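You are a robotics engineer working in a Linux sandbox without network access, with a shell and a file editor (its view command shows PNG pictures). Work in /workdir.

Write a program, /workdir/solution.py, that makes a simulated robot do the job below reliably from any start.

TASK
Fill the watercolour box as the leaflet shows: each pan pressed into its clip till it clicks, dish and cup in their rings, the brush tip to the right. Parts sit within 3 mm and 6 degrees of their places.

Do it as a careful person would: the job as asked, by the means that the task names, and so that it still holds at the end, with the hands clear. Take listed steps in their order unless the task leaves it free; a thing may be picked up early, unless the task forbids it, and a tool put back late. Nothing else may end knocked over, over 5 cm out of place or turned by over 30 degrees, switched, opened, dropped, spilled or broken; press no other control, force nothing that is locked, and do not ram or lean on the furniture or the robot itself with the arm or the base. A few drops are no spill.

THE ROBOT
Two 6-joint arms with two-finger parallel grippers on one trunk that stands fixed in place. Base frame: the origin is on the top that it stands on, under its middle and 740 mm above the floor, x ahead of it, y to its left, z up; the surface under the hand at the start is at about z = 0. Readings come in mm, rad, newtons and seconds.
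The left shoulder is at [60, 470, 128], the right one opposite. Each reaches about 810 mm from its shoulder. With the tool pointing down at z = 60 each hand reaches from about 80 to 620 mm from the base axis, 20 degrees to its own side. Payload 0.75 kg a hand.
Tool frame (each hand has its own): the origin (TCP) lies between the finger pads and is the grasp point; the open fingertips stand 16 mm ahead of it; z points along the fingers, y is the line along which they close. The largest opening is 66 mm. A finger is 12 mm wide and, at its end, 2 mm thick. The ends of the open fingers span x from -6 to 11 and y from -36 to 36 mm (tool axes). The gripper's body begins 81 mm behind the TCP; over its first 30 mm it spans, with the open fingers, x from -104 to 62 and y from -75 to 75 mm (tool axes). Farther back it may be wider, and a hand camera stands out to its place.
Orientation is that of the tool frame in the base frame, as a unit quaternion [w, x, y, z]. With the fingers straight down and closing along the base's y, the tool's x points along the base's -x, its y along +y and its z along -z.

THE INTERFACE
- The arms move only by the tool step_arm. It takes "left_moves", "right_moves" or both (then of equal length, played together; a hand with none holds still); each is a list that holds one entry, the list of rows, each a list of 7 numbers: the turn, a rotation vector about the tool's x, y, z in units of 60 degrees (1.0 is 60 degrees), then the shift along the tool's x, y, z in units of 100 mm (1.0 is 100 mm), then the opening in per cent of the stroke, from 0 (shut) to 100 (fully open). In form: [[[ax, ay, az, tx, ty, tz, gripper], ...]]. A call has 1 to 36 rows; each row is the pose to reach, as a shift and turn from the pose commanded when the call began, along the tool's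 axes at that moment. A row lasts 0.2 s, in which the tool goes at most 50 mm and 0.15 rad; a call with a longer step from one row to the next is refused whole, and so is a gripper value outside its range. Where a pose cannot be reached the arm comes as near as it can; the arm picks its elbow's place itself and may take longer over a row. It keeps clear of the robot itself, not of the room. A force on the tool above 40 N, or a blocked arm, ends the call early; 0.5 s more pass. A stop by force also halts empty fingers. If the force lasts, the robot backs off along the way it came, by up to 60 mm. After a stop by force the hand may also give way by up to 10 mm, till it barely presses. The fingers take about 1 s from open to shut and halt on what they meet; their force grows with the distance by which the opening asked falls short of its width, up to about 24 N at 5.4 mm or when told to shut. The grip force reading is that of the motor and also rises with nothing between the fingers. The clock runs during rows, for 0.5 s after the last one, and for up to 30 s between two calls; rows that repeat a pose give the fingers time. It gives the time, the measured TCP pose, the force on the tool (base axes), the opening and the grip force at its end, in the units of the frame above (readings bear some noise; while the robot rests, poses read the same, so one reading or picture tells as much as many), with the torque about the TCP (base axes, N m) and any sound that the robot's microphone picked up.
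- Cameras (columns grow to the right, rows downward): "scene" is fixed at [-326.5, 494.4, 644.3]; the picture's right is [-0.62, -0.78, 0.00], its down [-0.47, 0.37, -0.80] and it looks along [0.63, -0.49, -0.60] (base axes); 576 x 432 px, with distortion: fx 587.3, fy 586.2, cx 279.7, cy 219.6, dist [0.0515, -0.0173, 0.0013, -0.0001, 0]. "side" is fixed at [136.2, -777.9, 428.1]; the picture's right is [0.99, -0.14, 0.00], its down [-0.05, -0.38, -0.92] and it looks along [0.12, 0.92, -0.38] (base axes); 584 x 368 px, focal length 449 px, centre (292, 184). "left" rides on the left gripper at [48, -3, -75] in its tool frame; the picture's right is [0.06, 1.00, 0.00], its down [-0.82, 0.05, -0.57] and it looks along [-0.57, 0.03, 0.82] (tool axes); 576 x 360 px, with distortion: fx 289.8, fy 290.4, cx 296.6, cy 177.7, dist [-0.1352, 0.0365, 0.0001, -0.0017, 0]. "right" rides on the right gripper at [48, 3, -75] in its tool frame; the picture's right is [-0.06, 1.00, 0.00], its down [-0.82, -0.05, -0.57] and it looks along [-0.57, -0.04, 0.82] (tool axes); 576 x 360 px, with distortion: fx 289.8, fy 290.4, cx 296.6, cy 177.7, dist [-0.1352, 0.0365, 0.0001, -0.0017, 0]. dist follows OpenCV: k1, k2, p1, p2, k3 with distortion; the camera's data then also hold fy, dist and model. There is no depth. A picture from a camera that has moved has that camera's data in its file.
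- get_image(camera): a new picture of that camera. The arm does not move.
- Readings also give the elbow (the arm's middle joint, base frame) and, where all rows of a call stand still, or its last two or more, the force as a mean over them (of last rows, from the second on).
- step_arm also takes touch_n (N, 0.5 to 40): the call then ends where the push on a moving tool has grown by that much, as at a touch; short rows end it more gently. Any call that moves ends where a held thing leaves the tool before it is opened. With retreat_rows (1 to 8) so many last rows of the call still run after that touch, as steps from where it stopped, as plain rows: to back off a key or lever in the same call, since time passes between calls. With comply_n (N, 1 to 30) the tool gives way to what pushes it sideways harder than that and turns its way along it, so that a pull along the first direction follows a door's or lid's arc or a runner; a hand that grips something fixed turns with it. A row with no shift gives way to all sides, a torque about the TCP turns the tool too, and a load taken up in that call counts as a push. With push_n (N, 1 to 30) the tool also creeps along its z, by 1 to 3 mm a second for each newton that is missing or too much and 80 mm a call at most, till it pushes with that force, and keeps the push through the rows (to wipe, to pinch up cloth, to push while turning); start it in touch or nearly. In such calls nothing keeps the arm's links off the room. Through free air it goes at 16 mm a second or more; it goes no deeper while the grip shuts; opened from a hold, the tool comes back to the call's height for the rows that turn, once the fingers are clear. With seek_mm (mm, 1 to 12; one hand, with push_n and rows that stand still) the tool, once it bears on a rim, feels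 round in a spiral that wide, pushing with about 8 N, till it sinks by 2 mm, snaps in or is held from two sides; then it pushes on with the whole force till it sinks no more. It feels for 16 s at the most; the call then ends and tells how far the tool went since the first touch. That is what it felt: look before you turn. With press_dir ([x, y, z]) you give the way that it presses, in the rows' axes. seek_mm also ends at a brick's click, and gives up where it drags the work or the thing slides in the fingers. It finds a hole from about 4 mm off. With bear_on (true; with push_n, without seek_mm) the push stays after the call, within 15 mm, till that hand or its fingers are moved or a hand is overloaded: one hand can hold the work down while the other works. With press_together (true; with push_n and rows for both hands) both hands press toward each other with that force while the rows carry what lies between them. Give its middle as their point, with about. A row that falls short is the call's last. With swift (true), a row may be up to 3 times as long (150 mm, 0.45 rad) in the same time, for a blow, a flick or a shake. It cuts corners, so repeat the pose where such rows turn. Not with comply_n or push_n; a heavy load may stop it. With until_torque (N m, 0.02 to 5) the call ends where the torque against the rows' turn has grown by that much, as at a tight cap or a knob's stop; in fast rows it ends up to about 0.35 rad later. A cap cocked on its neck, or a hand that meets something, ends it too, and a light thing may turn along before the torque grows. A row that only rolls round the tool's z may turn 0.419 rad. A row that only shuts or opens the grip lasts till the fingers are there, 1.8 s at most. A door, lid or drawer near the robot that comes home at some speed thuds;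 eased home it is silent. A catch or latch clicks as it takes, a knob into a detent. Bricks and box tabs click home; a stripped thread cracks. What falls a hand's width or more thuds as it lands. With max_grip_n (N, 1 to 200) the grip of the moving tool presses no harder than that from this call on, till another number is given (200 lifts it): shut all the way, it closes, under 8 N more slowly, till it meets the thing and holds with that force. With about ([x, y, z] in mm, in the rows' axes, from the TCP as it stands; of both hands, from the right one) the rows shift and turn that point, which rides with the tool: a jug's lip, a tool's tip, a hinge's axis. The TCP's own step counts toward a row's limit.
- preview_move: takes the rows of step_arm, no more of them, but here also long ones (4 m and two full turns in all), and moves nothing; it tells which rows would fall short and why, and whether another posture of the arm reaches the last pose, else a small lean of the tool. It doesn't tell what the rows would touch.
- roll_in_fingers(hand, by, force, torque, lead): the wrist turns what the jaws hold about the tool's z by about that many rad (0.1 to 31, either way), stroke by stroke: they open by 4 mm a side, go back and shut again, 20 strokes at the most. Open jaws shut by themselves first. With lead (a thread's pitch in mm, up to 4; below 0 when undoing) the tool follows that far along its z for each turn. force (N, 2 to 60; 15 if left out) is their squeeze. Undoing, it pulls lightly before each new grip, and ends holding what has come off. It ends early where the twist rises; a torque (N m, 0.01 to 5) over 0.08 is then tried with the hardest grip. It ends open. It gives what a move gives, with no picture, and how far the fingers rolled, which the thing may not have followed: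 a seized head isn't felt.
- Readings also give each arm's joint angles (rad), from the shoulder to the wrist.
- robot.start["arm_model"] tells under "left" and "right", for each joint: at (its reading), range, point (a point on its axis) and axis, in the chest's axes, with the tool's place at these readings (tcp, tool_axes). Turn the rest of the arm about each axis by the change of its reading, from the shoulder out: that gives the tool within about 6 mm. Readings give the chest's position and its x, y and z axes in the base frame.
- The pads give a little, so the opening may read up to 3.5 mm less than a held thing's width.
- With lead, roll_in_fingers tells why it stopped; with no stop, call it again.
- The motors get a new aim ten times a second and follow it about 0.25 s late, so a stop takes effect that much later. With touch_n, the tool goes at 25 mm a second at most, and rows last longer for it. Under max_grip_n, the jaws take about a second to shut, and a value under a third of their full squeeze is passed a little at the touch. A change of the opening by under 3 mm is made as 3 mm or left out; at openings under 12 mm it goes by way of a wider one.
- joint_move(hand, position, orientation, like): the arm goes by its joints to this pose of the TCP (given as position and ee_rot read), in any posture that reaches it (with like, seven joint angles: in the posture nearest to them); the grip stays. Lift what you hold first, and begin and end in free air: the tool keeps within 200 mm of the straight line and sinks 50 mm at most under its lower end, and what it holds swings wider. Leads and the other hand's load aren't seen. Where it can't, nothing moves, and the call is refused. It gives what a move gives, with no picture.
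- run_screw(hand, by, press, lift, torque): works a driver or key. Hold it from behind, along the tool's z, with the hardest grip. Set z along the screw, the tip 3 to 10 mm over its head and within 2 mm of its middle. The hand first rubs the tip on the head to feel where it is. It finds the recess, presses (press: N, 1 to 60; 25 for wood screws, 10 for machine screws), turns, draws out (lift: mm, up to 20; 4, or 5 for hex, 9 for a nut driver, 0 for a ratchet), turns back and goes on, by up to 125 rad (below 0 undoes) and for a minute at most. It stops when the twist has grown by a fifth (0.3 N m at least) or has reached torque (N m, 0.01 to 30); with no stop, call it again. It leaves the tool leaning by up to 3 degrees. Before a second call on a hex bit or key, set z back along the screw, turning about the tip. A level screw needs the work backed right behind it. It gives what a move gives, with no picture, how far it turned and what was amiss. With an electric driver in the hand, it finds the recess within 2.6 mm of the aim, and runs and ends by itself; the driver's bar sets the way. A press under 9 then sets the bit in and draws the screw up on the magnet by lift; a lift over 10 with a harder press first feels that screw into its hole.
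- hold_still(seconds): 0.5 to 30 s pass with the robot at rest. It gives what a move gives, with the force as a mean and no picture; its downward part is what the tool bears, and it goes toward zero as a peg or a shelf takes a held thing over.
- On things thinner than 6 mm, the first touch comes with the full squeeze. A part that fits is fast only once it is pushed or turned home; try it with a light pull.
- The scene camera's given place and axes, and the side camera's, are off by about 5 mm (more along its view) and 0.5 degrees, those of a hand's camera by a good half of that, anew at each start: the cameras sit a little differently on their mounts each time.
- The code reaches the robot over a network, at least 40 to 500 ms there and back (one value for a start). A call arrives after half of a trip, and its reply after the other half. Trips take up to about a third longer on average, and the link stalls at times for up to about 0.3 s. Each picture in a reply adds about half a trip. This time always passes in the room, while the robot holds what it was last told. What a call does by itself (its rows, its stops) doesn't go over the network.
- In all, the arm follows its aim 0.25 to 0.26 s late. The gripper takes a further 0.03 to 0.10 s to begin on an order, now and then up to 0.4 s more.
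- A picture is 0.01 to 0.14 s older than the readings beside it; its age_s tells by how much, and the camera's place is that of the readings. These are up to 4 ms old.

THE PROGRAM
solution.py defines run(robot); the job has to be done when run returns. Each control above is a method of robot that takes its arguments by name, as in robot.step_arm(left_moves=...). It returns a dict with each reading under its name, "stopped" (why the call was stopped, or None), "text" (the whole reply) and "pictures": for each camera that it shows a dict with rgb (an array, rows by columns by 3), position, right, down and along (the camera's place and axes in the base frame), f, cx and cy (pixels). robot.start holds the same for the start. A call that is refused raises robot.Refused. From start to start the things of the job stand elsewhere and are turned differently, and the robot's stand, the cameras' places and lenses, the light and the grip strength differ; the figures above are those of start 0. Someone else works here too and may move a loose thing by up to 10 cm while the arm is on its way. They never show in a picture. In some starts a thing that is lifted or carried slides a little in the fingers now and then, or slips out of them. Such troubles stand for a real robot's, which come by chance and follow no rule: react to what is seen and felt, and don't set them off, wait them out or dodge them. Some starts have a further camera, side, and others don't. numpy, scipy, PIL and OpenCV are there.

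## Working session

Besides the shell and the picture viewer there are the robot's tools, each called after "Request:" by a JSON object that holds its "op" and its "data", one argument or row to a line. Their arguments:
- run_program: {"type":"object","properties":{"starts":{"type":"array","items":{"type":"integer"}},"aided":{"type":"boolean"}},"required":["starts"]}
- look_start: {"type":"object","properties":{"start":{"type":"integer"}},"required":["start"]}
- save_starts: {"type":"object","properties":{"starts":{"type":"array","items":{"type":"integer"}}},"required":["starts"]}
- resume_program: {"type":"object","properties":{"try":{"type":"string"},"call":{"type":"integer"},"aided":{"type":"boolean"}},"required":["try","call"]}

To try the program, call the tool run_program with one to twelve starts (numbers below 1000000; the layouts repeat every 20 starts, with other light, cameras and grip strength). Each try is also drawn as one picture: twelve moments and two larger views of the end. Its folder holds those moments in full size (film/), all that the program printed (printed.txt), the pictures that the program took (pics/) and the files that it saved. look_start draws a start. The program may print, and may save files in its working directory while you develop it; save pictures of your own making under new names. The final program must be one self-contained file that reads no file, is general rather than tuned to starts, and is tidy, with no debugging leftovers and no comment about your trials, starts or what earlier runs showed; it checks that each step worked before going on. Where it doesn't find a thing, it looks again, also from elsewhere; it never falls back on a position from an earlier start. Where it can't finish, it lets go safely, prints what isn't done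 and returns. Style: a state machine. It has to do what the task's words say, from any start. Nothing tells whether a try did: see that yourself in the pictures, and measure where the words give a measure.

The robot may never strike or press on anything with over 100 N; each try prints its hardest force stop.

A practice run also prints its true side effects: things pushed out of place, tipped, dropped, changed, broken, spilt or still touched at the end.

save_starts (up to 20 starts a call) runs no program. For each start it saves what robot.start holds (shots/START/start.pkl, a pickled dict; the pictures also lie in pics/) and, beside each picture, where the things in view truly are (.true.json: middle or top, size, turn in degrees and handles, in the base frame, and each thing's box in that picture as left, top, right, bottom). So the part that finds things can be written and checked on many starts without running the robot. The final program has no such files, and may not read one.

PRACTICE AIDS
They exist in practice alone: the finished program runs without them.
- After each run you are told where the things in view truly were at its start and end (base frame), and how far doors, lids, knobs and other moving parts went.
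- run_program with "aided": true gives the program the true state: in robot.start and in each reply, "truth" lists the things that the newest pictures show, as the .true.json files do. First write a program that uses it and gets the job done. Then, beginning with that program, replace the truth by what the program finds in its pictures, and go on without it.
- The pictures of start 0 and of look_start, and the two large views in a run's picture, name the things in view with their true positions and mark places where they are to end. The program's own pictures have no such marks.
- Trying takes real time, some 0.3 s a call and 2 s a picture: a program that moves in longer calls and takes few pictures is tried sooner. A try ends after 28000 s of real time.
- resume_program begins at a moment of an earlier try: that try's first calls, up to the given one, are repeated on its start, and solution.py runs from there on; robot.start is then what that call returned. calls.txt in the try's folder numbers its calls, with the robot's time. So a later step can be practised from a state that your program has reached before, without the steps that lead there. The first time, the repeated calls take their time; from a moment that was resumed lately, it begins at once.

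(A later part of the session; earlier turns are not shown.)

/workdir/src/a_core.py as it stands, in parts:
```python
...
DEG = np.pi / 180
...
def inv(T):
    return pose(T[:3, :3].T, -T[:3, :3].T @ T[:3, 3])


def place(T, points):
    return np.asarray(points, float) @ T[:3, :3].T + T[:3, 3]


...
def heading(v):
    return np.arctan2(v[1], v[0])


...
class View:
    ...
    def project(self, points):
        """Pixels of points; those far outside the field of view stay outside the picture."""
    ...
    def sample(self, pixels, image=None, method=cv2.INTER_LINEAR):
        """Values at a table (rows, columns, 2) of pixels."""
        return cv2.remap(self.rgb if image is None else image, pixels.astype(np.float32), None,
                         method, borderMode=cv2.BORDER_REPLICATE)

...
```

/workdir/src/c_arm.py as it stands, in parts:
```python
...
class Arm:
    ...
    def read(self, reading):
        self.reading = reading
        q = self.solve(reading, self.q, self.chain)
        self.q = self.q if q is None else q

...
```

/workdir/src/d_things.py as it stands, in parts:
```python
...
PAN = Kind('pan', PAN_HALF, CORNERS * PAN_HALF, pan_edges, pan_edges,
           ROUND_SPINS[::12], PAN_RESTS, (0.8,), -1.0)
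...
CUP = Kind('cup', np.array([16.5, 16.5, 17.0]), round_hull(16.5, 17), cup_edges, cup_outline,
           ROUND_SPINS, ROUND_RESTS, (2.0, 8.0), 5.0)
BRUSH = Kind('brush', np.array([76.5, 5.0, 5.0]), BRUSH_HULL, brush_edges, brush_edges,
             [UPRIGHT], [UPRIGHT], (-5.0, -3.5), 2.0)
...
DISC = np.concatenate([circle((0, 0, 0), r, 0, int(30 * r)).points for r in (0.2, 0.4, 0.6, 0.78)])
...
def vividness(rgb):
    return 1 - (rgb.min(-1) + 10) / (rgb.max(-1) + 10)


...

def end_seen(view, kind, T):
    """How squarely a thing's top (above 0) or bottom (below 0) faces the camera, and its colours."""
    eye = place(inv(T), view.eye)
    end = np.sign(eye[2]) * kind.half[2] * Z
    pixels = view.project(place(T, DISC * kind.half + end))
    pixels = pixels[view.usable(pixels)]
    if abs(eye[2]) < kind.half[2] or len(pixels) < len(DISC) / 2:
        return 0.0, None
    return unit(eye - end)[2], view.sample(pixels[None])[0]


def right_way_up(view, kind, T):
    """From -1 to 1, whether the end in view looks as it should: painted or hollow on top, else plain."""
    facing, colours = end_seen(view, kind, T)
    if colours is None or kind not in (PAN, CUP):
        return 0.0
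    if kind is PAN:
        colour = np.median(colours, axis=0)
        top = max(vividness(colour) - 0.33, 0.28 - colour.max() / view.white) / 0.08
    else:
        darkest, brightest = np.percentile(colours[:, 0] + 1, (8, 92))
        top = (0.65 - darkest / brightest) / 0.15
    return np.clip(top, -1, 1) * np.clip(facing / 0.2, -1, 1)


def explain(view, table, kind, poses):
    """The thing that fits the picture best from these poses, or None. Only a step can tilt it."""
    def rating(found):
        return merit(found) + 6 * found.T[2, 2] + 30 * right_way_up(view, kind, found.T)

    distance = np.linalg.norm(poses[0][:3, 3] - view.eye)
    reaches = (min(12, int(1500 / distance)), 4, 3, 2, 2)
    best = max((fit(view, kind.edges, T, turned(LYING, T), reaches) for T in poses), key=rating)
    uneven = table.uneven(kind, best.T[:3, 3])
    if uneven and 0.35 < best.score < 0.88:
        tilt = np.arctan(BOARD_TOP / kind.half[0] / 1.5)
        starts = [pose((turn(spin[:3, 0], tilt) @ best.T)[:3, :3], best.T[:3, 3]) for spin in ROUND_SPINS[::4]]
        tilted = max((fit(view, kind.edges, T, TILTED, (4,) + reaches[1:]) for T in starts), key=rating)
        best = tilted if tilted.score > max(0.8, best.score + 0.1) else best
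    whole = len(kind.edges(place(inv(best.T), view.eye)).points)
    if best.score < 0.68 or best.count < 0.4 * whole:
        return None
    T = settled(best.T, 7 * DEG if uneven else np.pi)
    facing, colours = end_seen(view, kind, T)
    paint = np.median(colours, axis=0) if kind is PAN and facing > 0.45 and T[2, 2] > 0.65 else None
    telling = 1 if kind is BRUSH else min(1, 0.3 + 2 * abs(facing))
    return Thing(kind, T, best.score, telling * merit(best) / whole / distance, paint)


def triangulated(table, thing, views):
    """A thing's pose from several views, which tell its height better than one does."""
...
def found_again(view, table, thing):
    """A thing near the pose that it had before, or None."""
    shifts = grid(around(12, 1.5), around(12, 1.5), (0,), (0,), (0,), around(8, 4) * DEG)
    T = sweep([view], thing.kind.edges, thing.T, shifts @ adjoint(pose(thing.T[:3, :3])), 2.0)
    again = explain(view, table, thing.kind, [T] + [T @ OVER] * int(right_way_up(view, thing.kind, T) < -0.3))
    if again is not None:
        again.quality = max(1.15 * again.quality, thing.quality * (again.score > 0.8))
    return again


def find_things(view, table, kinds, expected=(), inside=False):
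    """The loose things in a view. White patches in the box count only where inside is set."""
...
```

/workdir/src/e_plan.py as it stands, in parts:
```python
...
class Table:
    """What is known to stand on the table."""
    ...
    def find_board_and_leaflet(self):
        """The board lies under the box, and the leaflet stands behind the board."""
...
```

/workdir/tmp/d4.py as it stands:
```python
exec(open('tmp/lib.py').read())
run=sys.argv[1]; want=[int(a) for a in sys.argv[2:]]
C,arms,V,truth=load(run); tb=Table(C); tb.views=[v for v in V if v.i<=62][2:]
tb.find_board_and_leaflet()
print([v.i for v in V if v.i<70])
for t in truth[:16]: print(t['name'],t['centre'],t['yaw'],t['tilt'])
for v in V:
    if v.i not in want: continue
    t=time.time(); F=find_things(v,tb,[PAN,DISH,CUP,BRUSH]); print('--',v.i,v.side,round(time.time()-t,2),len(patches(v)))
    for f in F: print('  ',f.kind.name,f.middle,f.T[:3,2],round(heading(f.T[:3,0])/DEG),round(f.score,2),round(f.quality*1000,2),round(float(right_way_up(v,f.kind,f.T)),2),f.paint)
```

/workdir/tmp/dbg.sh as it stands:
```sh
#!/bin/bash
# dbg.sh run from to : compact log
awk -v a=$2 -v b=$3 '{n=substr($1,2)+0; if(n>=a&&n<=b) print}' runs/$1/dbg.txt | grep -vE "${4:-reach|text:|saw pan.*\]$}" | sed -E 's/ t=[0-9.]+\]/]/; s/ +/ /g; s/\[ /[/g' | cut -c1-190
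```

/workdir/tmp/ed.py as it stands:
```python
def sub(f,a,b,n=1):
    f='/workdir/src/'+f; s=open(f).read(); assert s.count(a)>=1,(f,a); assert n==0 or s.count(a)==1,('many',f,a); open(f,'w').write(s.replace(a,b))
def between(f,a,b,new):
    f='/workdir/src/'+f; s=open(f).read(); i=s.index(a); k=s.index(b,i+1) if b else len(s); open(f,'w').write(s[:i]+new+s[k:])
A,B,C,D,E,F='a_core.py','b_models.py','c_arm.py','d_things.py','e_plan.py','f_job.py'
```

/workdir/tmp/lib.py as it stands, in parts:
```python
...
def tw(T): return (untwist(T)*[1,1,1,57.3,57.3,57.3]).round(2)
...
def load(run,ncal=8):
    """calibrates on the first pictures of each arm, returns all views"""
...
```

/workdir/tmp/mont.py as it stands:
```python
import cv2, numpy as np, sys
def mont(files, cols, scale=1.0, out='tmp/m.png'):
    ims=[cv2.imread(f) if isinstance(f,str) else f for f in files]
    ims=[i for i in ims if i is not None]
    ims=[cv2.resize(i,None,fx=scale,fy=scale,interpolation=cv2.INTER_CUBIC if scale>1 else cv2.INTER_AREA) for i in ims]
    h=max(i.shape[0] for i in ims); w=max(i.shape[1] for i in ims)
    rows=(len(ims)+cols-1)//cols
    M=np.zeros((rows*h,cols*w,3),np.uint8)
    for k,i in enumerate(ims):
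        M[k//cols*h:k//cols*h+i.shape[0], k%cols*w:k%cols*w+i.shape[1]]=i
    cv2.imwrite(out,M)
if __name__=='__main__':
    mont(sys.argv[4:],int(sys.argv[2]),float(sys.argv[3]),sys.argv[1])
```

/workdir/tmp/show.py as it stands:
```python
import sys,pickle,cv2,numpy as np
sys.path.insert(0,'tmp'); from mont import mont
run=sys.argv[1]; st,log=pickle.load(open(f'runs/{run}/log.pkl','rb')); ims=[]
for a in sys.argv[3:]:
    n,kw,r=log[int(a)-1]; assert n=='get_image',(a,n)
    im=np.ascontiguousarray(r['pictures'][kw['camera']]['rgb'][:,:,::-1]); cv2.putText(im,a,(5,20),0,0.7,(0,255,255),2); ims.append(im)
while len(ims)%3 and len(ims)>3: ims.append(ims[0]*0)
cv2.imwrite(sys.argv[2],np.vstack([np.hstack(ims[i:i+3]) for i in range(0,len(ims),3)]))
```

```bash
cd /workdir && python3 tmp/show.py 013_start4 tmp/a.png 90 93 95 98 101 103 && python3 -c "
import cv2,numpy as np
print(cv2.Rodrigues(np.radians([-62,-79,79.]))[0])" && tmp/dbg.sh 013_start4 55 105 "reach|text:"
```

```text
[[-0.23286157 -0.00493512 -0.97249737]
 [ 0.97249737  0.00389289 -0.23288133]
 [ 0.00493512 -0.99998024  0.00389289]]
[57] saw pan [43.42 266.29 7.33 92.49 120.39 42.02] 0.98 None
[57] saw pan [78.99 175.32 17.63 -0. -0. 69.43] 0.97 [218.49 119.06 145.71]
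[57] == choose yellow
[57] plan left [43.42 266.29 7.33 92.49 120.39 42.02] pick [-0.28 -0.07 -0.96] hold [-0. -0. 1. 42.89 42.89 82.4 ] 45.0 [115.47 281.95 22. -75.74 58.11 -58.11] False
[57] == approach yellow
[59] saw pan [79.45 176.61 17.99 0. -0. 69.73] 0.99 [208.91 113.75 136.38]
[59] saw pan [43.43 267.12 7.36 92.74 120.71 41.3 ] 0.77 None
[59] tri [43.48 266.47 7.46 92.65 120.76 41.33]
[59] hover [0.07 -0.16 -0.16 -0.17 -0.56 0.04]
[59] == grip yellow
[62] grip 28.8 [0.57 0.85 4.71]
[63] == set_down yellow
[65] held [0.99 0.08 -1.22 0.04 -2.07 0.06] 0.52 32
[72] saw pan [125.67 282.15 18.84 109.73 142.7 0. ] 1.0 None
[72] saw pan [79.12 176.75 17.46 0. 0. 70.12] 0.97 [229.8 128.55 154.4 ]
[72] saw pan [136.23 331.8 17.18 0. -0. 147.52] 0.99 [25.37 139.22 129.95]
[72] saw pan [222.75 272.57 17.29 0. -0. 8.55] 0.95 [51.48 131.95 32.47]
[72] saw pan [300.22 348.09 17.54 0. -0. 44.82] 0.99 [106.95 42.85 121.26]
[72] saw pan [262.17 196.94 17.84 -0. -0. 133.09] 0.97 [233.48 201.02 26.24]
[72] saw pan [332.25 219.46 17.51 -0. -0. 46.98] 0.98 [48.93 66.27 158.77]
[72] == choose yellow
[72] == examine yellow
[75] saw pan [126.19 281.74 19.06 110.65 141.99 -0. ] 1.0 None
[75] saw pan [136.04 331.31 17.26 0. -0. 148.27] 0.98 [20.59 123.56 115.96]
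[75] saw pan [201.63 176.18 17.82 0. -0. 111.55] 0.98 [56.41 47.58 40.36]
[75] == choose yellow
[75] plan left [126.19 281.74 19.06 110.65 141.99 -0. ] pick [0.69 0.17 -0.71] hold [0. -0. 1. -35.18 -35.18 84.93] 45.0 [114.23 281.62 22. 75.74 -58.11 -58.11] False
[75] == approach yellow
[77] saw pan [126.06 283.68 18.89 110.74 141.92 0. ] 1.0 None
[77] saw pan [136.75 333.39 16.96 -0. -0. 147.87] 1.0 [21.27 108.42 100.7 ]
[77] saw pan [201.55 179.69 16.2 -0. 0. 112.11] 0.98 [40.89 33.25 27.9 ]
[77] tri [126.41 282.05 19.42 110.91 141.78 0. ]
[77] hover [0.46 -0.24 -0.05 -0.15 0. 0.15]
[77] == grip yellow
[80] grip 28.8 [-0.65 -0.78 1.6 ]
[81] == set_down yellow
[83] held [0.66 -0.04 -0.15 0.18 0.38 -0.3 ] 0.41 28
[90] saw pan [112.16 280.47 21.88 62.6 78.8 78.8 ] 0.95 None
[90] saw pan [222.67 272.55 17.38 0. 0. 8.5 ] 1.0 [47.19 122.66 29.15]
[90] saw pan [78.84 175.79 15.99 0. -0. 69.84] 0.98 [210.16 116.52 140.33]
[90] saw pan [136.02 331.82 17.2 0. 0. 147.7 ] 1.0 [20.82 125.19 117.22]
[90] saw pan [300.22 348.12 17.55 0. -0. 44.88] 0.99 [96.19 37.72 109.54]
[90] saw pan [332.18 219.38 17.58 -0. -0. 47.06] 0.99 [40.15 57.75 143.05]
[90] saw pan [262.08 196.83 17.86 -0. -0. 132.85] 0.98 [213.32 182.84 22.57]
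[90] == choose yellow
[90] == examine yellow
[93] saw pan [136.17 331.16 17.33 0. -0. 147.99] 1.0 [20.48 131.43 123.73]
[93] saw pan [112.56 279.76 21.77 -62.34 -79.15 79.15] 1.0 None
[93] saw pan [130.8 212.41 17.34 0. -0. 177.9 ] 0.98 [129.35 69.68 35.18]
[93] == choose yellow
[93] plan left [112.56 279.76 21.77 -62.34 -79.15 79.15] pick [0.69 0.17 -0.71] hold [-0. 0. 1. -100.85 -100.85 41.77] 45.0 [114.23 281.62 18.5 -0. -0. -75.01] False
[93] == approach yellow
[95] saw pan [114.5 281.6 20.43 46.88 67.89 80.85] 1.0 None
[95] saw pan [136.59 333.34 16.6 -0. -0. 147.7 ] 1.0 [26.83 111.41 103.89]
[95] saw pan [200.99 179.85 16.16 -0. -0. 112.11] 0.98 [36.32 29.04 24.09]
[95] tri [114.5 281.6 20.43 46.88 67.89 80.85]
[95] hover [0.97 -1.24 4.54 -6.29 -164.03 8.78]
[95] == choose yellow
[95] plan left [114.5 281.6 20.43 46.88 67.89 80.85] pick [-0.6 -0.22 -0.77] hold [0. -0. 1. -107.29 107.29 -33.83] 45.0 [115.47 281.95 18.5 -0. 0. 105.01] False
[95] == approach yellow
[98] saw pan [130.73 212.77 17.73 0. -0. 178.18] 0.99 [118.55 65.33 35.15]
[98] saw pan [135.35 331.67 17.33 0. 0. 147.95] 1.0 [22.1 115.69 108.33]
[98] saw pan [112.39 280.1 21.83 -62.08 -79.48 79.48] 0.89 None
[98] tri [113.01 279.9 22.41 -62.3 -79.19 79.19]
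[98] hover [-2.8 1.56 1.7 9.81 164.03 4.6 ]
[98] == choose yellow
[98] plan left [113.01 279.9 22.41 -62.3 -79.19 79.19] pick [0.69 0.17 -0.71] hold [-0. 0. 1. -100.85 -100.85 41.77] 45.0 [114.23 281.62 18.5 -0. -0. -75.01] False
[98] == approach yellow
[101] saw pan [113.66 282.89 20.47 59.7 66.16 91.92] 1.0 None
[101] saw pan [136.6 333.32 16.58 -0. -0. 147.74] 1.0 [29.29 122.64 114.7 ]
[101] saw pan [200.94 179.84 16.17 -0. 0. 112.15] 0.99 [43.91 35.75 30.32]
[101] tri [113.66 282.89 20.47 59.7 66.16 91.92]
[101] hover [-0.21 -2.85 4.28 7.12 -167.11 -9.2 ]
[101] == choose yellow
[101] plan left [113.66 282.89 20.47 59.7 66.16 91.92] pick [-0.68 -0.08 -0.73] hold [0. 0. 1. 107.29 107.29 33.83] 45.0 [115.47 281.95 18.5 0. 0. -75.01] False
[101] == approach yellow
[103] saw pan [130.69 213.26 17.88 0. -0. 178.08] 0.99 [135.71 77.86 45.17]
[103] == choose yellow
[103] plan left [263.22 196.15 17.45 0. -0. 132.41] pick [0.25 0.23 -0.94] hold [-0.86 0. 2.36 -116.41 116.41 -20.53] 45.0 [44. 82. 22.1 0. -0. 180.01] True
[103] == approach yellow
[105] saw pan [262.91 197.31 17.47 0. 0. 132.71] 1.0 [215.55 182.2 6.86]
[105] saw pan [223.34 273.19 17.41 0. 0. 8.77] 0.97 [39.45 110.66 25.57]
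[105] saw pan [414.74 124.61 7.21 101.9 81.34 5.23] 0.98 None
[105] hover [0.53 -1.07 0.17 0.1 -0. -0.28]
[105] == choose yellow
[105] == examine yellow
```

View /workdir/tmp/a.png

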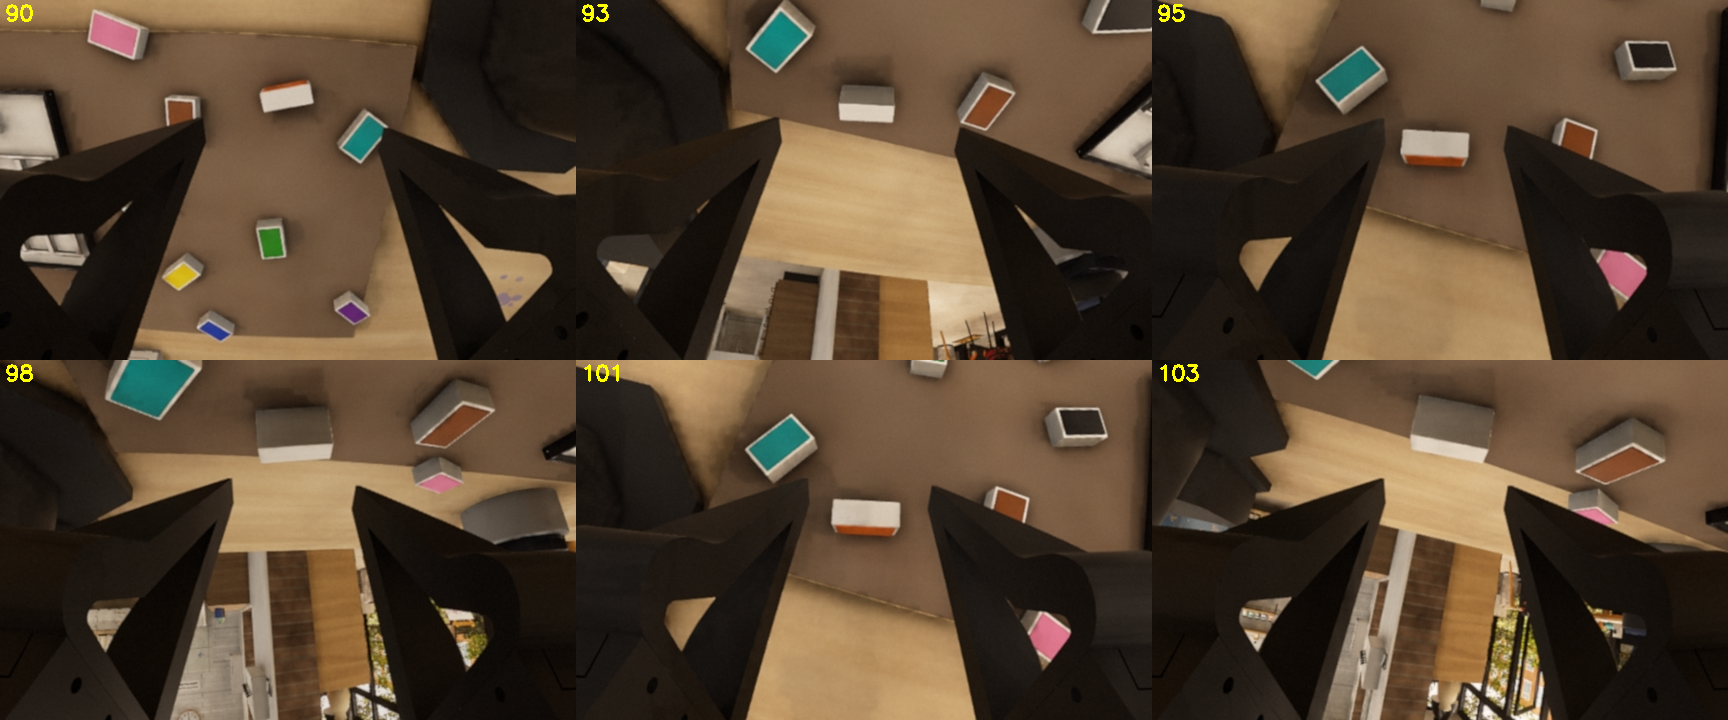

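```bash
cd /workdir && export OMP_NUM_THREADS=1 OPENBLAS_NUM_THREADS=1 && cat > tmp/d5.py <<'EOF'
exec(open('tmp/lib.py').read())
def setup(run):
    C,arms,V,truth=load(run); tb=Table(C); tb.views=[v for v in V if v.i<=56][2:]
    tb.find_board_and_leaflet(); return C,arms,{v.i:v for v in V},truth,tb
def pr(v,f): print('  ',v.i,f and (f.kind.name,f.middle,f.T[:3,2],round(heading(f.T[:3,0])/DEG),round(f.score,2),round(f.quality*1000,2),round(float(right_way_up(v,f.kind,f.T)),2),f.paint))
if __name__=='__main__':
  C,arms,V,truth,tb=setup('013_start4')
  t=[f for f in find_things(V[93],tb,[PAN]) if f.T[2,2]<0.5][0]; t.quality=0
  for i in(90,93,95,98,101,103): pr(V[i],found_again(V[i],tb,t))
  print(tw(triangulated(tb,t,[V[95],V[93]])))
  t=[f for f in find_things(V[48],tb,[PAN]) if f.T[2,2]<0.5][0]; t.quality=0
  for i in(57,59): pr(V[i],found_again(V[i],tb,t))
  print(tw(triangulated(tb,t,[V[59],V[57]])))
EOF
python3 tmp/d5.py; python3 tmp/d4.py 013_start6 22 24 26 48 50 52 54 56 211 213 221 | grep -vE "\[[ -]*0\. +-?0\. +1\.\].*\]$"; python3 tmp/d4.py 013_start14 22 24 26 28 307 309 | grep -v "paint pan"
```

```text
   90 ('pan', array([112.99, 280.67,  22.17]), array([-0.97, -0.23,  0.  ]), 103, np.float64(0.95), np.float64(3.09), 0.15, None)
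   93 ('pan', array([112.77, 279.8 ,  22.07]), array([-0.97, -0.23, -0.  ]), 103, np.float64(1.0), np.float64(6.78), 1.0, None)
   95 ('pan', array([112.48, 281.82,  21.03]), array([-0.97, -0.23, -0.  ]), 103, np.float64(0.76), np.float64(3.18), 1.0, None)
   98 ('pan', array([112.94, 280.28,  22.24]), array([-0.97, -0.24, -0.  ]), 104, np.float64(0.93), np.float64(7.92), -0.06, None)
   101 ('pan', array([114.15, 282.39,  22.19]), array([-0.97, -0.24,  0.  ]), 104, np.float64(0.68), np.float64(2.23), 0.85, None)
   103 ('pan', array([112.48, 280.45,  22.01]), array([-0.97, -0.23, -0.  ]), 103, np.float64(0.98), np.float64(9.1), 0.48, None)
[112.61 280.08  22.02 -62.59 -78.82  78.82]
   57 ('pan', array([ 46.5 , 267.13,   6.13]), array([-0., -0., -1.]), 105, np.float64(0.8), np.float64(3.69), 1.0, None)
   59 ('pan', array([ 46.72, 268.03,   6.32]), array([-0., -0., -1.]), 105, np.float64(0.8), np.float64(5.24), 1.0, None)
[ 47.26 267.44   7.31 109.16 143.14   0.  ]
[5, 7, 9, 11, 14, 16, 18, 20, 22, 24, 26, 28, 31, 33, 35, 37, 40, 42, 44, 46, 48, 50, 52, 54, 56, 58, 67]
porcelain mixing dish [399.0, -275.0, 20.0] -98.0 0
copper water cup [374.0, -378.0, 29.0] 37.0 0
pocket brush [225.0, -347.0, 23.0] -90.0 5
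paint pan [305.0, 111.0, 18.0] -86.0 0
paint pan [134.0, 134.0, 6.0] -62.0 0
paint pan [352.0, 50.0, 18.0] 54.0 0
paint pan [184.0, 27.0, 18.0] 50.0 0
paint pan [340.0, 225.0, 18.0] 29.0 0
paint pan [367.0, 99.0, 18.0] 86.0 0
paint pan [152.0, 244.0, 10.0] 141.0 90
paint pan [305.0, 163.0, 18.0] -93.0 0
paint pan [146.0, 77.0, 6.0] 52.0 0
paint pan [305.0, 59.0, 18.0] -90.0 0
enamel paint box [295.0, -90.0, 20.0] -90.0 0
watercolour ware board [320.0, -90.0, 12.0] -90.0 0
watercolour box leaflet [580.0, -79.0, 133.0] -91.0 0
-- 22 right 0.99 28
   brush [ 233.8  -349.98   17.  ] [0. 0. 1.] 90 1.0 2.31 0.0 None
   cup [ 378.79 -383.36   29.3 ] [-0. -0.  1.] 155 0.99 2.27 1.0 None
   dish [ 405.62 -280.01   19.62] [-0.  0.  1.] 167 0.97 2.06 0.0 None
-- 24 right 1.4 49
   dish [ 403.9  -279.65   19.77] [ 0. -0.  1.] 177 0.88 2.02 0.0 None
   cup [ 378.08 -383.26   29.02] [-0. -0.  1.] 155 0.99 1.85 1.0 None
   brush [ 230.58 -349.84   17.02] [-0.  0.  1.] 90 0.91 1.41 0.0 None
-- 26 right 1.12 78
   brush [ 228.02 -348.5    22.86] [ 0. -0.  1.] 89 0.93 2.98 0.0 None
   dish [ 403.22 -279.57   19.89] [0. 0. 1.] 172 0.86 2.33 0.0 None
-- 48 left 0.91 18
   pan [159.91 241.68   9.59] [-0.78  0.63 -0.  ] 51 0.8 1.69 -1.0 None
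-- 50 left 1.06 27
   pan [160.19 242.31   9.52] [ 0.78 -0.63  0.  ] 51 1.0 1.17 0.07 None
-- 52 left 0.21 18
-- 54 left 0.23 23
-- 56 left 0.52 48
   pan [160.61 242.43   9.59] [-0.78  0.63 -0.  ] 51 0.97 5.0 1.0 None
-- 211 left 0.69 11
   pan [160.53 242.24   9.8 ] [ 0.78 -0.63 -0.  ] 51 0.99 2.98 0.43 None
-- 213 left 0.45 13
   pan [160.5  242.41   9.75] [ 0.78 -0.63 -0.  ] 51 1.0 2.79 0.33 None
-- 221 left 0.23 43
[5, 7, 9, 11, 14, 16, 18, 20, 22, 24, 26, 28, 31, 33, 35, 37, 40, 42, 44, 46, 48, 50, 52, 54, 56, 63, 65]
porcelain mixing dish [388.0, -241.0, 20.0] -89.0 0
copper water cup [356.0, -433.0, 16.0] 4.0 90
pocket brush [175.0, -297.0, 23.0] -90.0 5
watercolour ware board [270.0, -40.0, 12.0] -90.0 0
enamel paint box [245.0, -40.0, 20.0] -90.0 0
watercolour box leaflet [556.0, -74.0, 133.0] -90.0 0
-- 22 right 2.53 27
   brush [ 179.7  -298.89   17.18] [ 0. -0.  1.] 90 0.87 2.18 0.0 None
   dish [ 390.54 -242.79   19.51] [-0.  0.  1.] 177 0.97 2.13 0.0 None
   cup [ 356.72 -435.17   16.5 ] [ 0.05 -1.   -0.  ] 93 0.94 1.13 1.0 None
-- 24 right 1.76 55
   brush [ 176.24 -297.3    22.71] [-0. -0.  1.] 90 0.84 2.48 0.0 None
   dish [ 389.36 -242.4    19.51] [ 0. -0.  1.] 178 0.93 2.35 0.0 None
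-- 26 right 1.21 82
   dish [ 388.83 -241.97   19.69] [ 0. -0.  1.] 178 0.82 2.13 0.0 None
-- 28 right 1.14 84
   dish [ 388.63 -241.59   20.15] [ 0. -0.  1.] 177 0.99 3.68 0.0 None
   cup [ 356.68 -434.33   16.39] [ 0.07 -1.    0.  ] -86 0.99 2.97 0.56 None
-- 307 right 0.82 14
   cup [ 356.48 -433.7    16.22] [ 0.07 -1.    0.  ] -86 0.99 5.68 0.43 None
-- 309 right 0.85 5
   cup [ 356.94 -432.77   16.09] [ 0.07 -1.   -0.  ] 94 0.94 2.98 0.18 None
```

```bash
cd /workdir && python3 tmp/show.py 013_start6 tmp/a.png 48 50 56 211 213 221 && tmp/dbg.sh 013_start6 48 58 "reach|text:|saw pan.*\]$" && tmp/dbg.sh 013_start6 205 225 "reach|text:|saw pan.*\]$"
```

```text
[54] board [341. -91.28 0. 0. 0. -2. ] leaflet [493.92 -82.5 0. 0. 0. -2.25] box [300.9 -93.22 0. 0. 0. -0.61]
[54] saw pan [159.81 241.77 9.66 -83.39 -40.06 40.06] 0.85 None
[54] saw pan [160.89 241.76 9.52 -83.45 -39.88 39.88] 1.0 None
[54] == choose None
[54] == examine yellow
[56] saw pan [311.96 107.97 17.66 -0. -0. 1.37] 0.9 None
[56] == choose yellow
[56] plan left [311.96 107.97 17.66 -0. -0. 1.37] pick [0. -0.09 -1. ] hold [0. -0. 1. -124.73 -124.73 5.45] 45.0 [263.56 100.52 18.5 0. 0. -75.01] False
[56] == approach yellow
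[58] hover [-0.18 0.7 0.14 -0.18 -0. -2.02]
[58] == grip yellow
[207] box [0.12 0.05 -0.04 0.01 0.38 -0. ] 0.87 191
[207] home blue [-2.01 0.32 -0.76 0.47 -1.42 -0.24] 1.0 192
[207] == choose blue
[207] plan left [160.59 242.46 9.64 -83.5 -39.74 39.74] pick [0.45 -0.36 -0.82] hold [0. 0. 1. -94.16 -94.16 49.02] 45.0 [246.37 227.01 20.06 8.53 -6.54 -74.8 ] False
[207] == approach teal
[211] saw pan [161.22 241.68 9.9 -83.49 -39.76 39.76] 0.99 None
[211] tri [161.1 241.99 9.4 -86.54 -41.05 39.03]
[211] hover [0.37 0.04 0.6 -0.13 3.25 -0.11]
[211] == choose teal
[211] plan left [161.1 241.99 9.4 -86.54 -41.05 39.03] pick [0.42 -0.35 -0.84] hold [0. -0. 1. -90.74 -90.74 52.39] 45.0 [246.37 227.01 20.75 12.79 -9.81 -74.55] False
[211] == approach teal
[213] saw pan [161.2 241.75 9.47 -83.42 -39.96 39.96] 1.0 None
[213] tri [160.97 242.12 9.36 -83.43 -39.94 39.94]
[213] hover [-0.12 -0.02 -0.07 0.27 -3.25 -0.12]
[213] == grip teal
[215] TROUBLE the left arm fell short
[215] == recover teal
[218] == prepare teal
[218] == choose teal
[218] plan left [160.97 242.12 9.36 -83.43 -39.94 39.94] pick [0.5 -0.4 -0.77] hold [0. 0. 1. 97.53 97.53 45.48] 45.0 [247.61 227.34 20.75 -12.79 9.81 -74.55] False
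[218] == approach teal
[221] saw dish [293.53 63.98 20.7 5.38 -15.04 133.32] 0.83 None
[221] tri [160.51 242.57 9.58 -80.52 -38.84 40.58]
[221] hover [0.3 0.05 -0.57 -0.25 3.04 0.1 ]
[221] == grip teal
[225] grip 29.2 [0.16 3.01 0.95]
```

View /workdir/tmp/a.png

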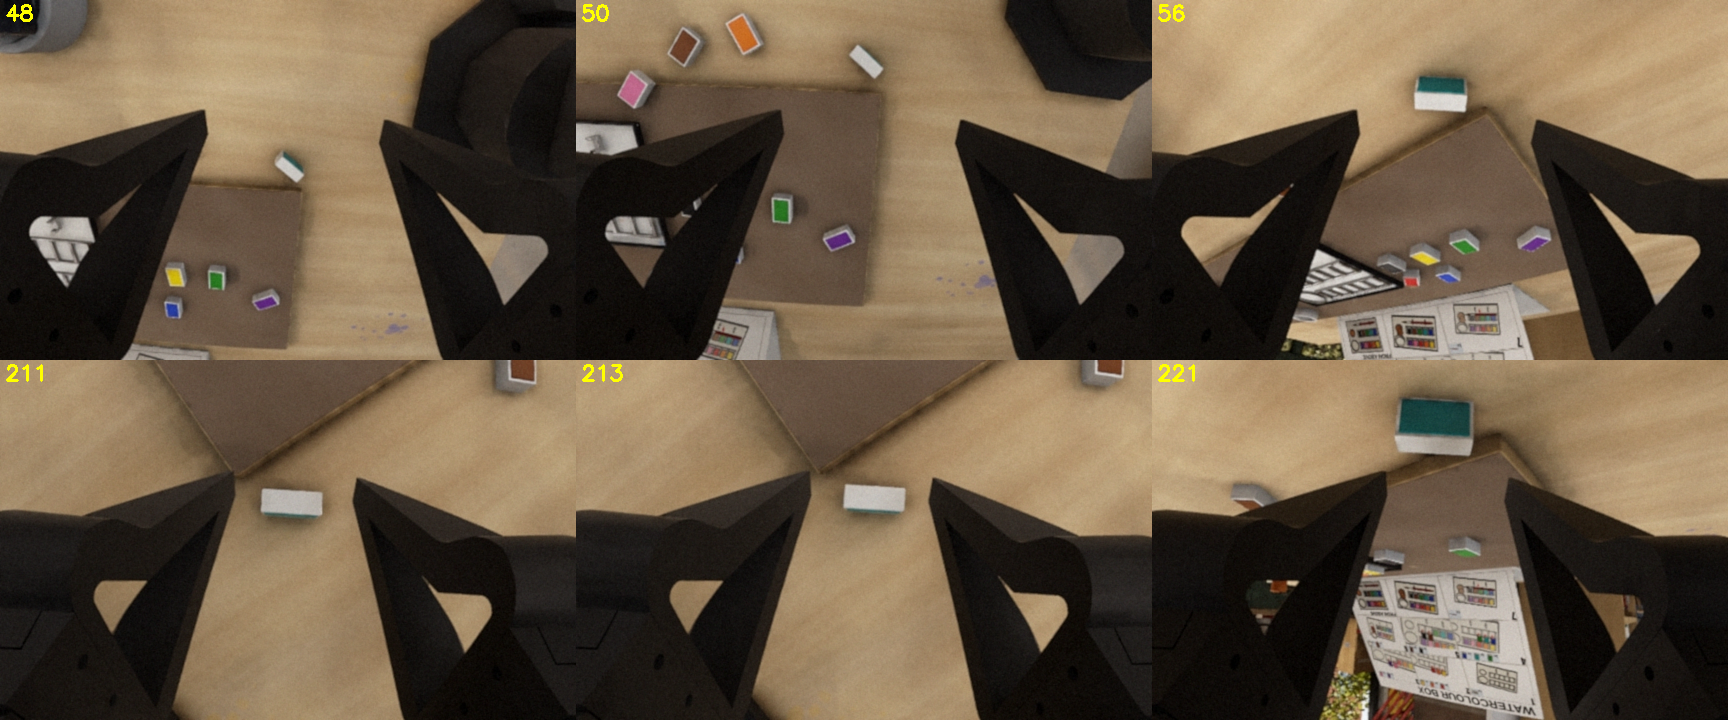

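```bash
cd /workdir && export OMP_NUM_THREADS=1 OPENBLAS_NUM_THREADS=1 && cat > tmp/p4.py <<'EOF'
exec(open('tmp/ed.py').read())
between(D,"def end_seen(","def explain(",'''def end_seen(view, kind, T):
    """How clearly a thing's top (up to 1) or its bottom (down to -1) shows, and the colours there."""
    height = place(inv(T), view.eye)[2]
    pixels = view.project(place(T, (DISC + np.sign(height) * Z) * kind.half))
    usable = view.usable(pixels)
    if abs(height) < kind.half[2] or usable.mean() < 0.5:
        return 0.0, None
    narrowest = min(cv2.minAreaRect(pixels.astype(np.float32))[1])
    return np.sign(height) * np.clip((narrowest - 5) / 4, 0, 1), view.sample(pixels[None, usable])[0]


def right_way_up(view, kind, T):
    """From -1 to 1, whether the end in view looks as it should: painted or hollow on top, else plain."""
    clear, colours = end_seen(view, kind, T)
    if colours is None or kind not in (PAN, CUP):
        return 0.0
    if kind is PAN:
        colour = np.median(colours, axis=0)
        top = max(vividness(colour) - 0.33, 0.28 - colour.max() / view.white) / 0.08
    else:
        darkest, brightest = np.percentile(colours[:, 0] + 1, (8, 92))
        top = (0.65 - darkest / brightest) / 0.15
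    return np.clip(top, -1, 1) * clear


''')
sub(D,'''    facing, colours = end_seen(view, kind, T)
    paint = np.median(colours, axis=0) if kind is PAN and facing > 0.45 and T[2, 2] > 0.65 else None
    telling = 1 if kind is BRUSH else min(1, 0.3 + 2 * abs(facing))
''','''    clear, colours = end_seen(view, kind, T)
    paint = np.median(colours, axis=0) if kind is PAN and clear > 0.3 and T[2, 2] > 0.65 else None
    telling = 1 if kind is BRUSH else 0.3 + 0.7 * abs(clear)
''')
sub(D,"right_way_up(view, thing.kind, T) < -0.3","right_way_up(view, thing.kind, T) < -0.6")
EOF
python3 tmp/p4.py && cat > tmp/d6.py <<'EOF'
exec(open('tmp/d5.py').read().split("if __name__")[0])
for run in ('013_start6','013_start4','013_start14','012_start0','006_start13'):
  C,arms,V,truth,tb=setup(run); print(run)
  for i,v in V.items():
    if v.side=='right' and i>18:
        for f in find_things(v,tb,[CUP]):
            c,col=end_seen(v,CUP,f.T); 
            print('  cup',i,f.middle,f.T[:3,2],round(f.score,2),round(c,2),col is not None and np.round(np.percentile(col[:,0],(8,30,50,70,92))), col is not None and np.median(col,axis=0).round(),round(float(right_way_up(v,CUP,f.T)),2))
EOF
python3 tmp/d6.py
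```

```text
013_start6
  cup 22 [ 378.79 -383.36   29.3 ] [-0. -0.  1.] 0.99 1.0 [10. 13. 16. 19. 30.] [16.  1.  0.] 1.0
  cup 24 [ 378.08 -383.26   29.02] [-0. -0.  1.] 0.99 1.0 [17. 22. 23. 26. 35.] [23.  1.  0.] 1.0
  cup 28 [ 375.7  -383.34   28.95] [-0. -0.  1.] 0.96 1.0 [13. 22. 27. 30. 43.] [27.  2.  0.] 1.0
  cup 358 [ 376.2  -381.06   28.94] [0. 0. 1.] 0.79 1.0 [ 13.  47.  70.  79. 101.] [70. 28.  7.] 1.0
  cup 367 [ 277.21 -167.19   34.34] [ 0. -0.  1.] 0.93 1.0 [20. 27. 38. 46. 56.] [38. 11.  2.] 1.0
  cup 372 [ 278.21 -166.81   34.61] [ 0. -0.  1.] 0.93 1.0 [20. 29. 41. 49. 59.] [41. 11.  3.] 1.0
  cup 376 [ 278.34 -167.04   34.7 ] [ 0. -0.  1.] 0.94 1.0 [19. 26. 34. 43. 57.] [34. 11.  2.] 1.0
  cup 382 [ 277.34 -166.55   35.02] [ 0. -0.  1.] 0.96 1.0 [19. 26. 37. 46. 58.] [37. 11.  2.] 1.0
  cup 395 [ 273.59 -255.46   28.86] [-0. -0.  1.] 0.96 1.0 [16. 23. 27. 36. 43.] [27.  6.  1.] 1.0
  cup 397 [ 273.54 -254.97   28.93] [-0. -0.  1.] 0.9 1.0 [14. 24. 32. 39. 47.] [32.  9.  2.] 1.0
  cup 406 [ 278.12 -165.6    35.35] [ 0. -0.  1.] 0.76 1.0 [19. 28. 39. 47. 60.] [39. 12.  2.] 1.0
  cup 413 [ 277.44 -166.97   33.77] [ 0. -0.  1.] 0.77 1.0 [15. 27. 37. 48. 62.] [37. 12.  3.] 1.0
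  cup 417 [ 279.4  -167.12   32.14] [ 0. -0.  1.] 0.88 1.0 [16. 20. 24. 27. 31.] [24.  2.  0.] 0.72
  cup 419 [ 276.47 -166.27   33.11] [-0. -0.  1.] 0.99 1.0 [23. 35. 45. 55. 66.] [45.  8.  1.] 1.0
  cup 421 [ 275.   -169.67   36.44] [0.06 0.14 0.99] 0.92 1.0 [18. 27. 32. 39. 45.] [32.  6.  1.] 1.0
  cup 425 [ 276.97 -166.61   33.45] [ 0. -0.  1.] 0.74 1.0 [13. 22. 31. 39. 53.] [31.  8.  2.] 1.0
  cup 434 [ 278.93 -166.38   35.12] [ 0. -0.  1.] 0.91 1.0 [18. 26. 34. 42. 50.] [34. 10.  2.] 1.0
  cup 441 [ 274.78 -165.93   39.33] [0.17 0.01 0.98] 0.84 1.0 [19. 27. 38. 50. 76.] [38. 12.  3.] 1.0
013_start4
  cup 22 [ 215.37 -251.56   28.86] [-0. -0.  1.] 1.0 1.0 [34. 42. 46. 52. 58.] [46.  7.  0.] 0.38
  cup 24 [ 214.16 -249.07   28.92] [-0. -0.  1.] 0.83 1.0 [ 28.  65. 106. 123. 136.] [106.  43.  12.] 1.0
  cup 504 [ 291.31 -260.06   28.94] [-0.  0.  1.] 0.87 1.0 [31. 36. 38. 41. 50.] [38.  4.  1.] 0.2
  cup 506 [ 291.2  -258.72   28.86] [-0. -0.  1.] 0.98 1.0 [40. 48. 55. 60. 73.] [55. 10.  1.] 0.62
  cup 508 [ 290.79 -256.51   28.89] [0. 0. 1.] 0.79 1.0 [ 31.  75. 104. 116. 124.] [104.  44.  14.] 1.0
  cup 512 [ 291.06 -255.51   28.81] [-0. -0.  1.] 0.93 1.0 [28. 50. 64. 81. 93.] [64. 23.  7.] 1.0
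  cup 521 [175.79 -61.05  33.59] [-0.  0. -1.] 0.92 -1.0 [ 22.  41.  69.  89. 104.] [69. 24.  4.] -1.0
013_start14
  cup 22 [ 356.72 -435.17   16.5 ] [ 0.05 -1.   -0.  ] 0.94 -0.81 [ 98. 106. 108. 111. 119.] [108.  51.  17.] 0.81
  cup 28 [ 356.68 -434.33   16.39] [ 0.07 -1.    0.  ] 0.99 -1.0 [ 99. 112. 124. 131. 135.] [124.  57.  16.] 0.56
  cup 307 [ 356.48 -433.7    16.22] [ 0.07 -1.    0.  ] 0.99 -1.0 [100. 112. 124. 130. 140.] [124.  61.  18.] 0.43
  cup 309 [ 356.94 -432.77   16.09] [ 0.07 -1.   -0.  ] 0.94 0.0 [ 72.  83.  90.  99. 132.] [90. 45. 18.] 0.0
  cup 323 [ 352.61 -354.04   28.88] [ 0. -0.  1.] 1.0 1.0 [24. 41. 53. 64. 73.] [53. 18.  4.] 1.0
  cup 325 [ 352.88 -353.98   28.87] [-0. -0.  1.] 0.78 1.0 [ 24.  56.  78.  92. 123.] [78. 33. 11.] 1.0
  cup 333 [ 223.85 -110.56   35.72] [ 0. -0.  1.] 0.8 1.0 [27. 40. 60. 69. 85.] [60. 21.  5.] 1.0
  cup 340 [ 223.53 -109.71   34.13] [0. 0. 1.] 0.76 1.0 [27. 40. 56. 67. 87.] [56. 20.  5.] 1.0
012_start0
  cup 22 [ 395.36 -260.88   29.29] [-0. -0.  1.] 0.98 1.0 [ 9. 12. 15. 19. 35.] [15.  2.  1.] 1.0
  cup 24 [ 394.34 -261.06   28.99] [ 0. -0.  1.] 0.93 1.0 [24. 27. 29. 31. 36.] [29.  2.  1.] -0.24
  cup 26 [ 393.52 -261.14   28.92] [-0. -0.  1.] 0.99 1.0 [35. 41. 47. 51. 61.] [47.  5.  1.] 0.48
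  cup 309 [ 392.64 -259.88   29.02] [0. 0. 1.] 0.79 1.0 [17. 35. 48. 58. 72.] [48. 13.  3.] 1.0
  cup 320 [274.65 -62.82  35.4 ] [ 0. -0.  1.] 0.95 1.0 [21. 29. 42. 55. 68.] [42. 12.  3.] 1.0
  cup 327 [273.73 -63.52  34.03] [ 0. -0.  1.] 0.73 1.0 [23. 35. 49. 60. 80.] [49. 15.  3.] 1.0
006_start13
  cup 23 [ 345.17 -281.69   28.97] [-0. -0.  1.] 0.87 1.0 [31. 36. 42. 50. 55.] [42.  6.  1.] 0.56
  cup 25 [ 344.31 -282.03   28.9 ] [-0. -0.  1.] 0.91 1.0 [27. 32. 51. 63. 76.] [51. 11.  1.] 1.0
  cup 27 [ 344.01 -281.4    28.89] [-0. -0.  1.] 0.89 1.0 [23. 33. 46. 54. 72.] [46. 12.  2.] 1.0
  cup 39 [ 344.43 -281.16   28.74] [ 0. -0.  1.] 0.93 1.0 [19. 24. 30. 46. 58.] [30.  5.  1.] 1.0
  cup 43 [ 345.19 -281.81   29.04] [-0. -0.  1.] 0.94 1.0 [ 7. 10. 17. 26. 33.] [17.  2.  0.] 1.0
```

```bash
cd /workdir && export OMP_NUM_THREADS=1 OPENBLAS_NUM_THREADS=1 && cat > tmp/p4.py <<'EOF'
exec(open('tmp/ed.py').read())
sub(D,'''        darkest, brightest = np.percentile(colours[:, 0] + 1, (8, 92))
        top = (0.65 - darkest / brightest) / 0.15
''','''        reddest = np.percentile((colours[:, 1] + 2) / (colours[:, 0] + 2), 10)  # copper mirrored in copper
        top = (0.35 - reddest) / 0.07
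''')
sub(D,"30 * right_way_up(view, kind, found.T)","100 * min(0.1, right_way_up(view, kind, found.T))")
EOF
python3 tmp/p4.py && sed -i 's/np.round(np.percentile(col\[:,0\],(8,30,50,70,92)))/np.round(np.percentile((col[:,1]+2)\/(col[:,0]+2),(5,10,30,50)),2)/' tmp/d6.py && python3 tmp/d6.py
```

```text
013_start6
  cup 22 [ 378.79 -383.36   29.3 ] [-0. -0.  1.] 0.99 1.0 [0.11 0.13 0.17 0.21] [16.  1.  0.] 1.0
  cup 24 [ 378.08 -383.26   29.02] [-0. -0.  1.] 0.99 1.0 [0.09 0.1  0.11 0.12] [23.  1.  0.] 1.0
  cup 28 [ 375.7  -383.34   28.95] [-0. -0.  1.] 0.96 1.0 [0.09 0.1  0.13 0.17] [27.  2.  0.] 1.0
  cup 358 [ 376.2  -381.06   28.94] [0. 0. 1.] 0.79 1.0 [0.23 0.26 0.35 0.39] [70. 28.  7.] 1.0
  cup 367 [ 277.21 -167.19   34.34] [ 0. -0.  1.] 0.93 1.0 [0.24 0.25 0.29 0.31] [38. 11.  2.] 1.0
  cup 372 [ 278.21 -166.81   34.61] [ 0. -0.  1.] 0.93 1.0 [0.23 0.25 0.29 0.32] [41. 11.  3.] 1.0
  cup 376 [ 278.34 -167.04   34.7 ] [ 0. -0.  1.] 0.94 1.0 [0.23 0.25 0.29 0.31] [34. 11.  2.] 1.0
  cup 382 [ 277.34 -166.55   35.02] [ 0. -0.  1.] 0.96 1.0 [0.23 0.25 0.28 0.31] [37. 11.  2.] 1.0
  cup 395 [ 273.59 -255.46   28.86] [-0. -0.  1.] 0.96 1.0 [0.21 0.22 0.26 0.27] [27.  6.  1.] 1.0
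  cup 397 [ 273.54 -254.97   28.93] [-0. -0.  1.] 0.9 1.0 [0.24 0.26 0.29 0.3 ] [32.  9.  2.] 1.0
  cup 406 [ 278.12 -165.6    35.35] [ 0. -0.  1.] 0.76 1.0 [0.24 0.24 0.29 0.31] [39. 12.  2.] 1.0
  cup 413 [ 277.44 -166.97   33.77] [ 0. -0.  1.] 0.77 1.0 [0.24 0.26 0.3  0.34] [37. 12.  3.] 1.0
  cup 417 [ 279.4  -167.12   32.14] [ 0. -0.  1.] 0.88 1.0 [0.13 0.13 0.15 0.17] [24.  2.  0.] 1.0
  cup 419 [ 276.47 -166.27   33.11] [-0. -0.  1.] 0.99 1.0 [0.11 0.13 0.15 0.18] [45.  8.  1.] 1.0
  cup 421 [ 275.   -169.67   36.44] [0.06 0.14 0.99] 0.92 1.0 [0.16 0.18 0.2  0.23] [32.  6.  1.] 1.0
  cup 425 [ 276.97 -166.61   33.45] [ 0. -0.  1.] 0.74 1.0 [0.26 0.27 0.3  0.32] [31.  8.  2.] 1.0
  cup 434 [ 278.93 -166.38   35.12] [ 0. -0.  1.] 0.91 1.0 [0.24 0.25 0.28 0.31] [34. 10.  2.] 1.0
  cup 441 [ 274.78 -165.93   39.33] [0.17 0.01 0.98] 0.84 1.0 [0.25 0.27 0.3  0.33] [38. 12.  3.] 1.0
  cup 464 [ 278.44 -166.33   38.41] [ 0.13 -0.08 -0.99] 0.89 -1.0 [0.34 0.41 0.46 0.48] [120.  54.  19.] 0.79
013_start4
  cup 22 [ 215.37 -251.56   28.86] [-0. -0.  1.] 1.0 1.0 [0.09 0.1  0.12 0.16] [46.  7.  0.] 1.0
  cup 24 [ 214.16 -249.07   28.92] [-0. -0.  1.] 0.83 1.0 [0.16 0.18 0.32 0.43] [106.  43.  12.] 1.0
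  cup 504 [ 291.31 -260.06   28.94] [-0.  0.  1.] 0.87 1.0 [0.09 0.09 0.12 0.14] [38.  4.  1.] 1.0
  cup 506 [ 291.2  -258.72   28.86] [-0. -0.  1.] 0.98 1.0 [0.12 0.13 0.17 0.21] [55. 10.  1.] 1.0
  cup 508 [ 290.79 -256.51   28.89] [0. 0. 1.] 0.79 1.0 [0.2  0.23 0.4  0.45] [104.  44.  14.] 1.0
  cup 512 [ 291.06 -255.51   28.81] [-0. -0.  1.] 0.93 1.0 [0.27 0.29 0.35 0.39] [64. 23.  7.] 0.92
  cup 559 [174.3  -60.6   38.86] [ 0.13 -0.09 -0.99] 0.91 -1.0 [0.28 0.38 0.45 0.47] [120.  55.  18.] 0.46
013_start14
  cup 22 [ 356.72 -435.17   16.5 ] [ 0.05 -1.   -0.  ] 0.94 -0.81 [0.42 0.42 0.45 0.47] [108.  51.  17.] 0.81
  cup 28 [ 356.68 -434.33   16.39] [ 0.07 -1.    0.  ] 0.99 -1.0 [0.42 0.42 0.43 0.45] [124.  57.  16.] 0.95
  cup 307 [ 356.48 -433.7    16.22] [ 0.07 -1.    0.  ] 0.99 -1.0 [0.42 0.43 0.44 0.47] [124.  61.  18.] 1.0
  cup 309 [ 356.94 -432.77   16.09] [-0.07  1.    0.  ] 0.94 -0.0 [0.41 0.42 0.45 0.49] [90. 45. 18.] 0.0
  cup 323 [ 352.61 -354.04   28.88] [ 0. -0.  1.] 1.0 1.0 [0.25 0.26 0.32 0.36] [53. 18.  4.] 1.0
  cup 325 [ 352.88 -353.98   28.87] [-0. -0.  1.] 0.78 1.0 [0.28 0.3  0.39 0.42] [78. 33. 11.] 0.77
  cup 333 [ 223.85 -110.56   35.72] [ 0. -0.  1.] 0.8 1.0 [0.26 0.27 0.32 0.36] [60. 21.  5.] 1.0
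  cup 340 [ 223.53 -109.71   34.13] [0. 0. 1.] 0.76 1.0 [0.27 0.29 0.34 0.38] [56. 20.  5.] 0.91
  cup 364 [ 222.18 -107.97   33.28] [-0.  0. -1.] 0.81 -1.0 [0.29 0.44 0.49 0.51] [137.  67.  28.] 1.0
012_start0
  cup 22 [ 395.36 -260.88   29.29] [-0. -0.  1.] 0.98 1.0 [0.16 0.17 0.21 0.24] [15.  2.  1.] 1.0
  cup 24 [ 394.34 -261.06   28.99] [ 0. -0.  1.] 0.93 1.0 [0.08 0.08 0.1  0.12] [29.  2.  1.] 1.0
  cup 26 [ 393.52 -261.14   28.92] [-0. -0.  1.] 0.99 1.0 [0.09 0.1  0.14 0.17] [47.  5.  1.] 1.0
  cup 309 [ 392.64 -259.88   29.02] [0. 0. 1.] 0.79 1.0 [0.19 0.22 0.29 0.34] [48. 13.  3.] 1.0
  cup 320 [274.65 -62.82  35.4 ] [ 0. -0.  1.] 0.95 1.0 [0.17 0.19 0.27 0.29] [42. 12.  3.] 1.0
  cup 327 [273.73 -63.52  34.03] [ 0. -0.  1.] 0.73 1.0 [0.19 0.23 0.27 0.31] [49. 15.  3.] 1.0
006_start13
  cup 23 [ 345.17 -281.69   28.97] [-0. -0.  1.] 0.87 1.0 [0.11 0.13 0.15 0.17] [42.  6.  1.] 1.0
  cup 25 [ 344.31 -282.03   28.9 ] [-0. -0.  1.] 0.91 1.0 [0.13 0.15 0.18 0.24] [51. 11.  1.] 1.0
  cup 27 [ 344.01 -281.4    28.89] [-0. -0.  1.] 0.89 1.0 [0.2  0.21 0.25 0.3 ] [46. 12.  2.] 1.0
  cup 37 [ 343.98 -280.31   28.92] [-0.  0. -1.] 0.71 -1.0 [0.39 0.4  0.48 0.49] [111.  50.  23.] 0.77
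  cup 39 [ 344.43 -281.16   28.74] [ 0. -0.  1.] 0.93 1.0 [0.13 0.14 0.16 0.19] [30.  5.  1.] 1.0
  cup 43 [ 345.19 -281.81   29.04] [-0. -0.  1.] 0.94 1.0 [0.12 0.13 0.16 0.21] [17.  2.  0.] 1.0
```

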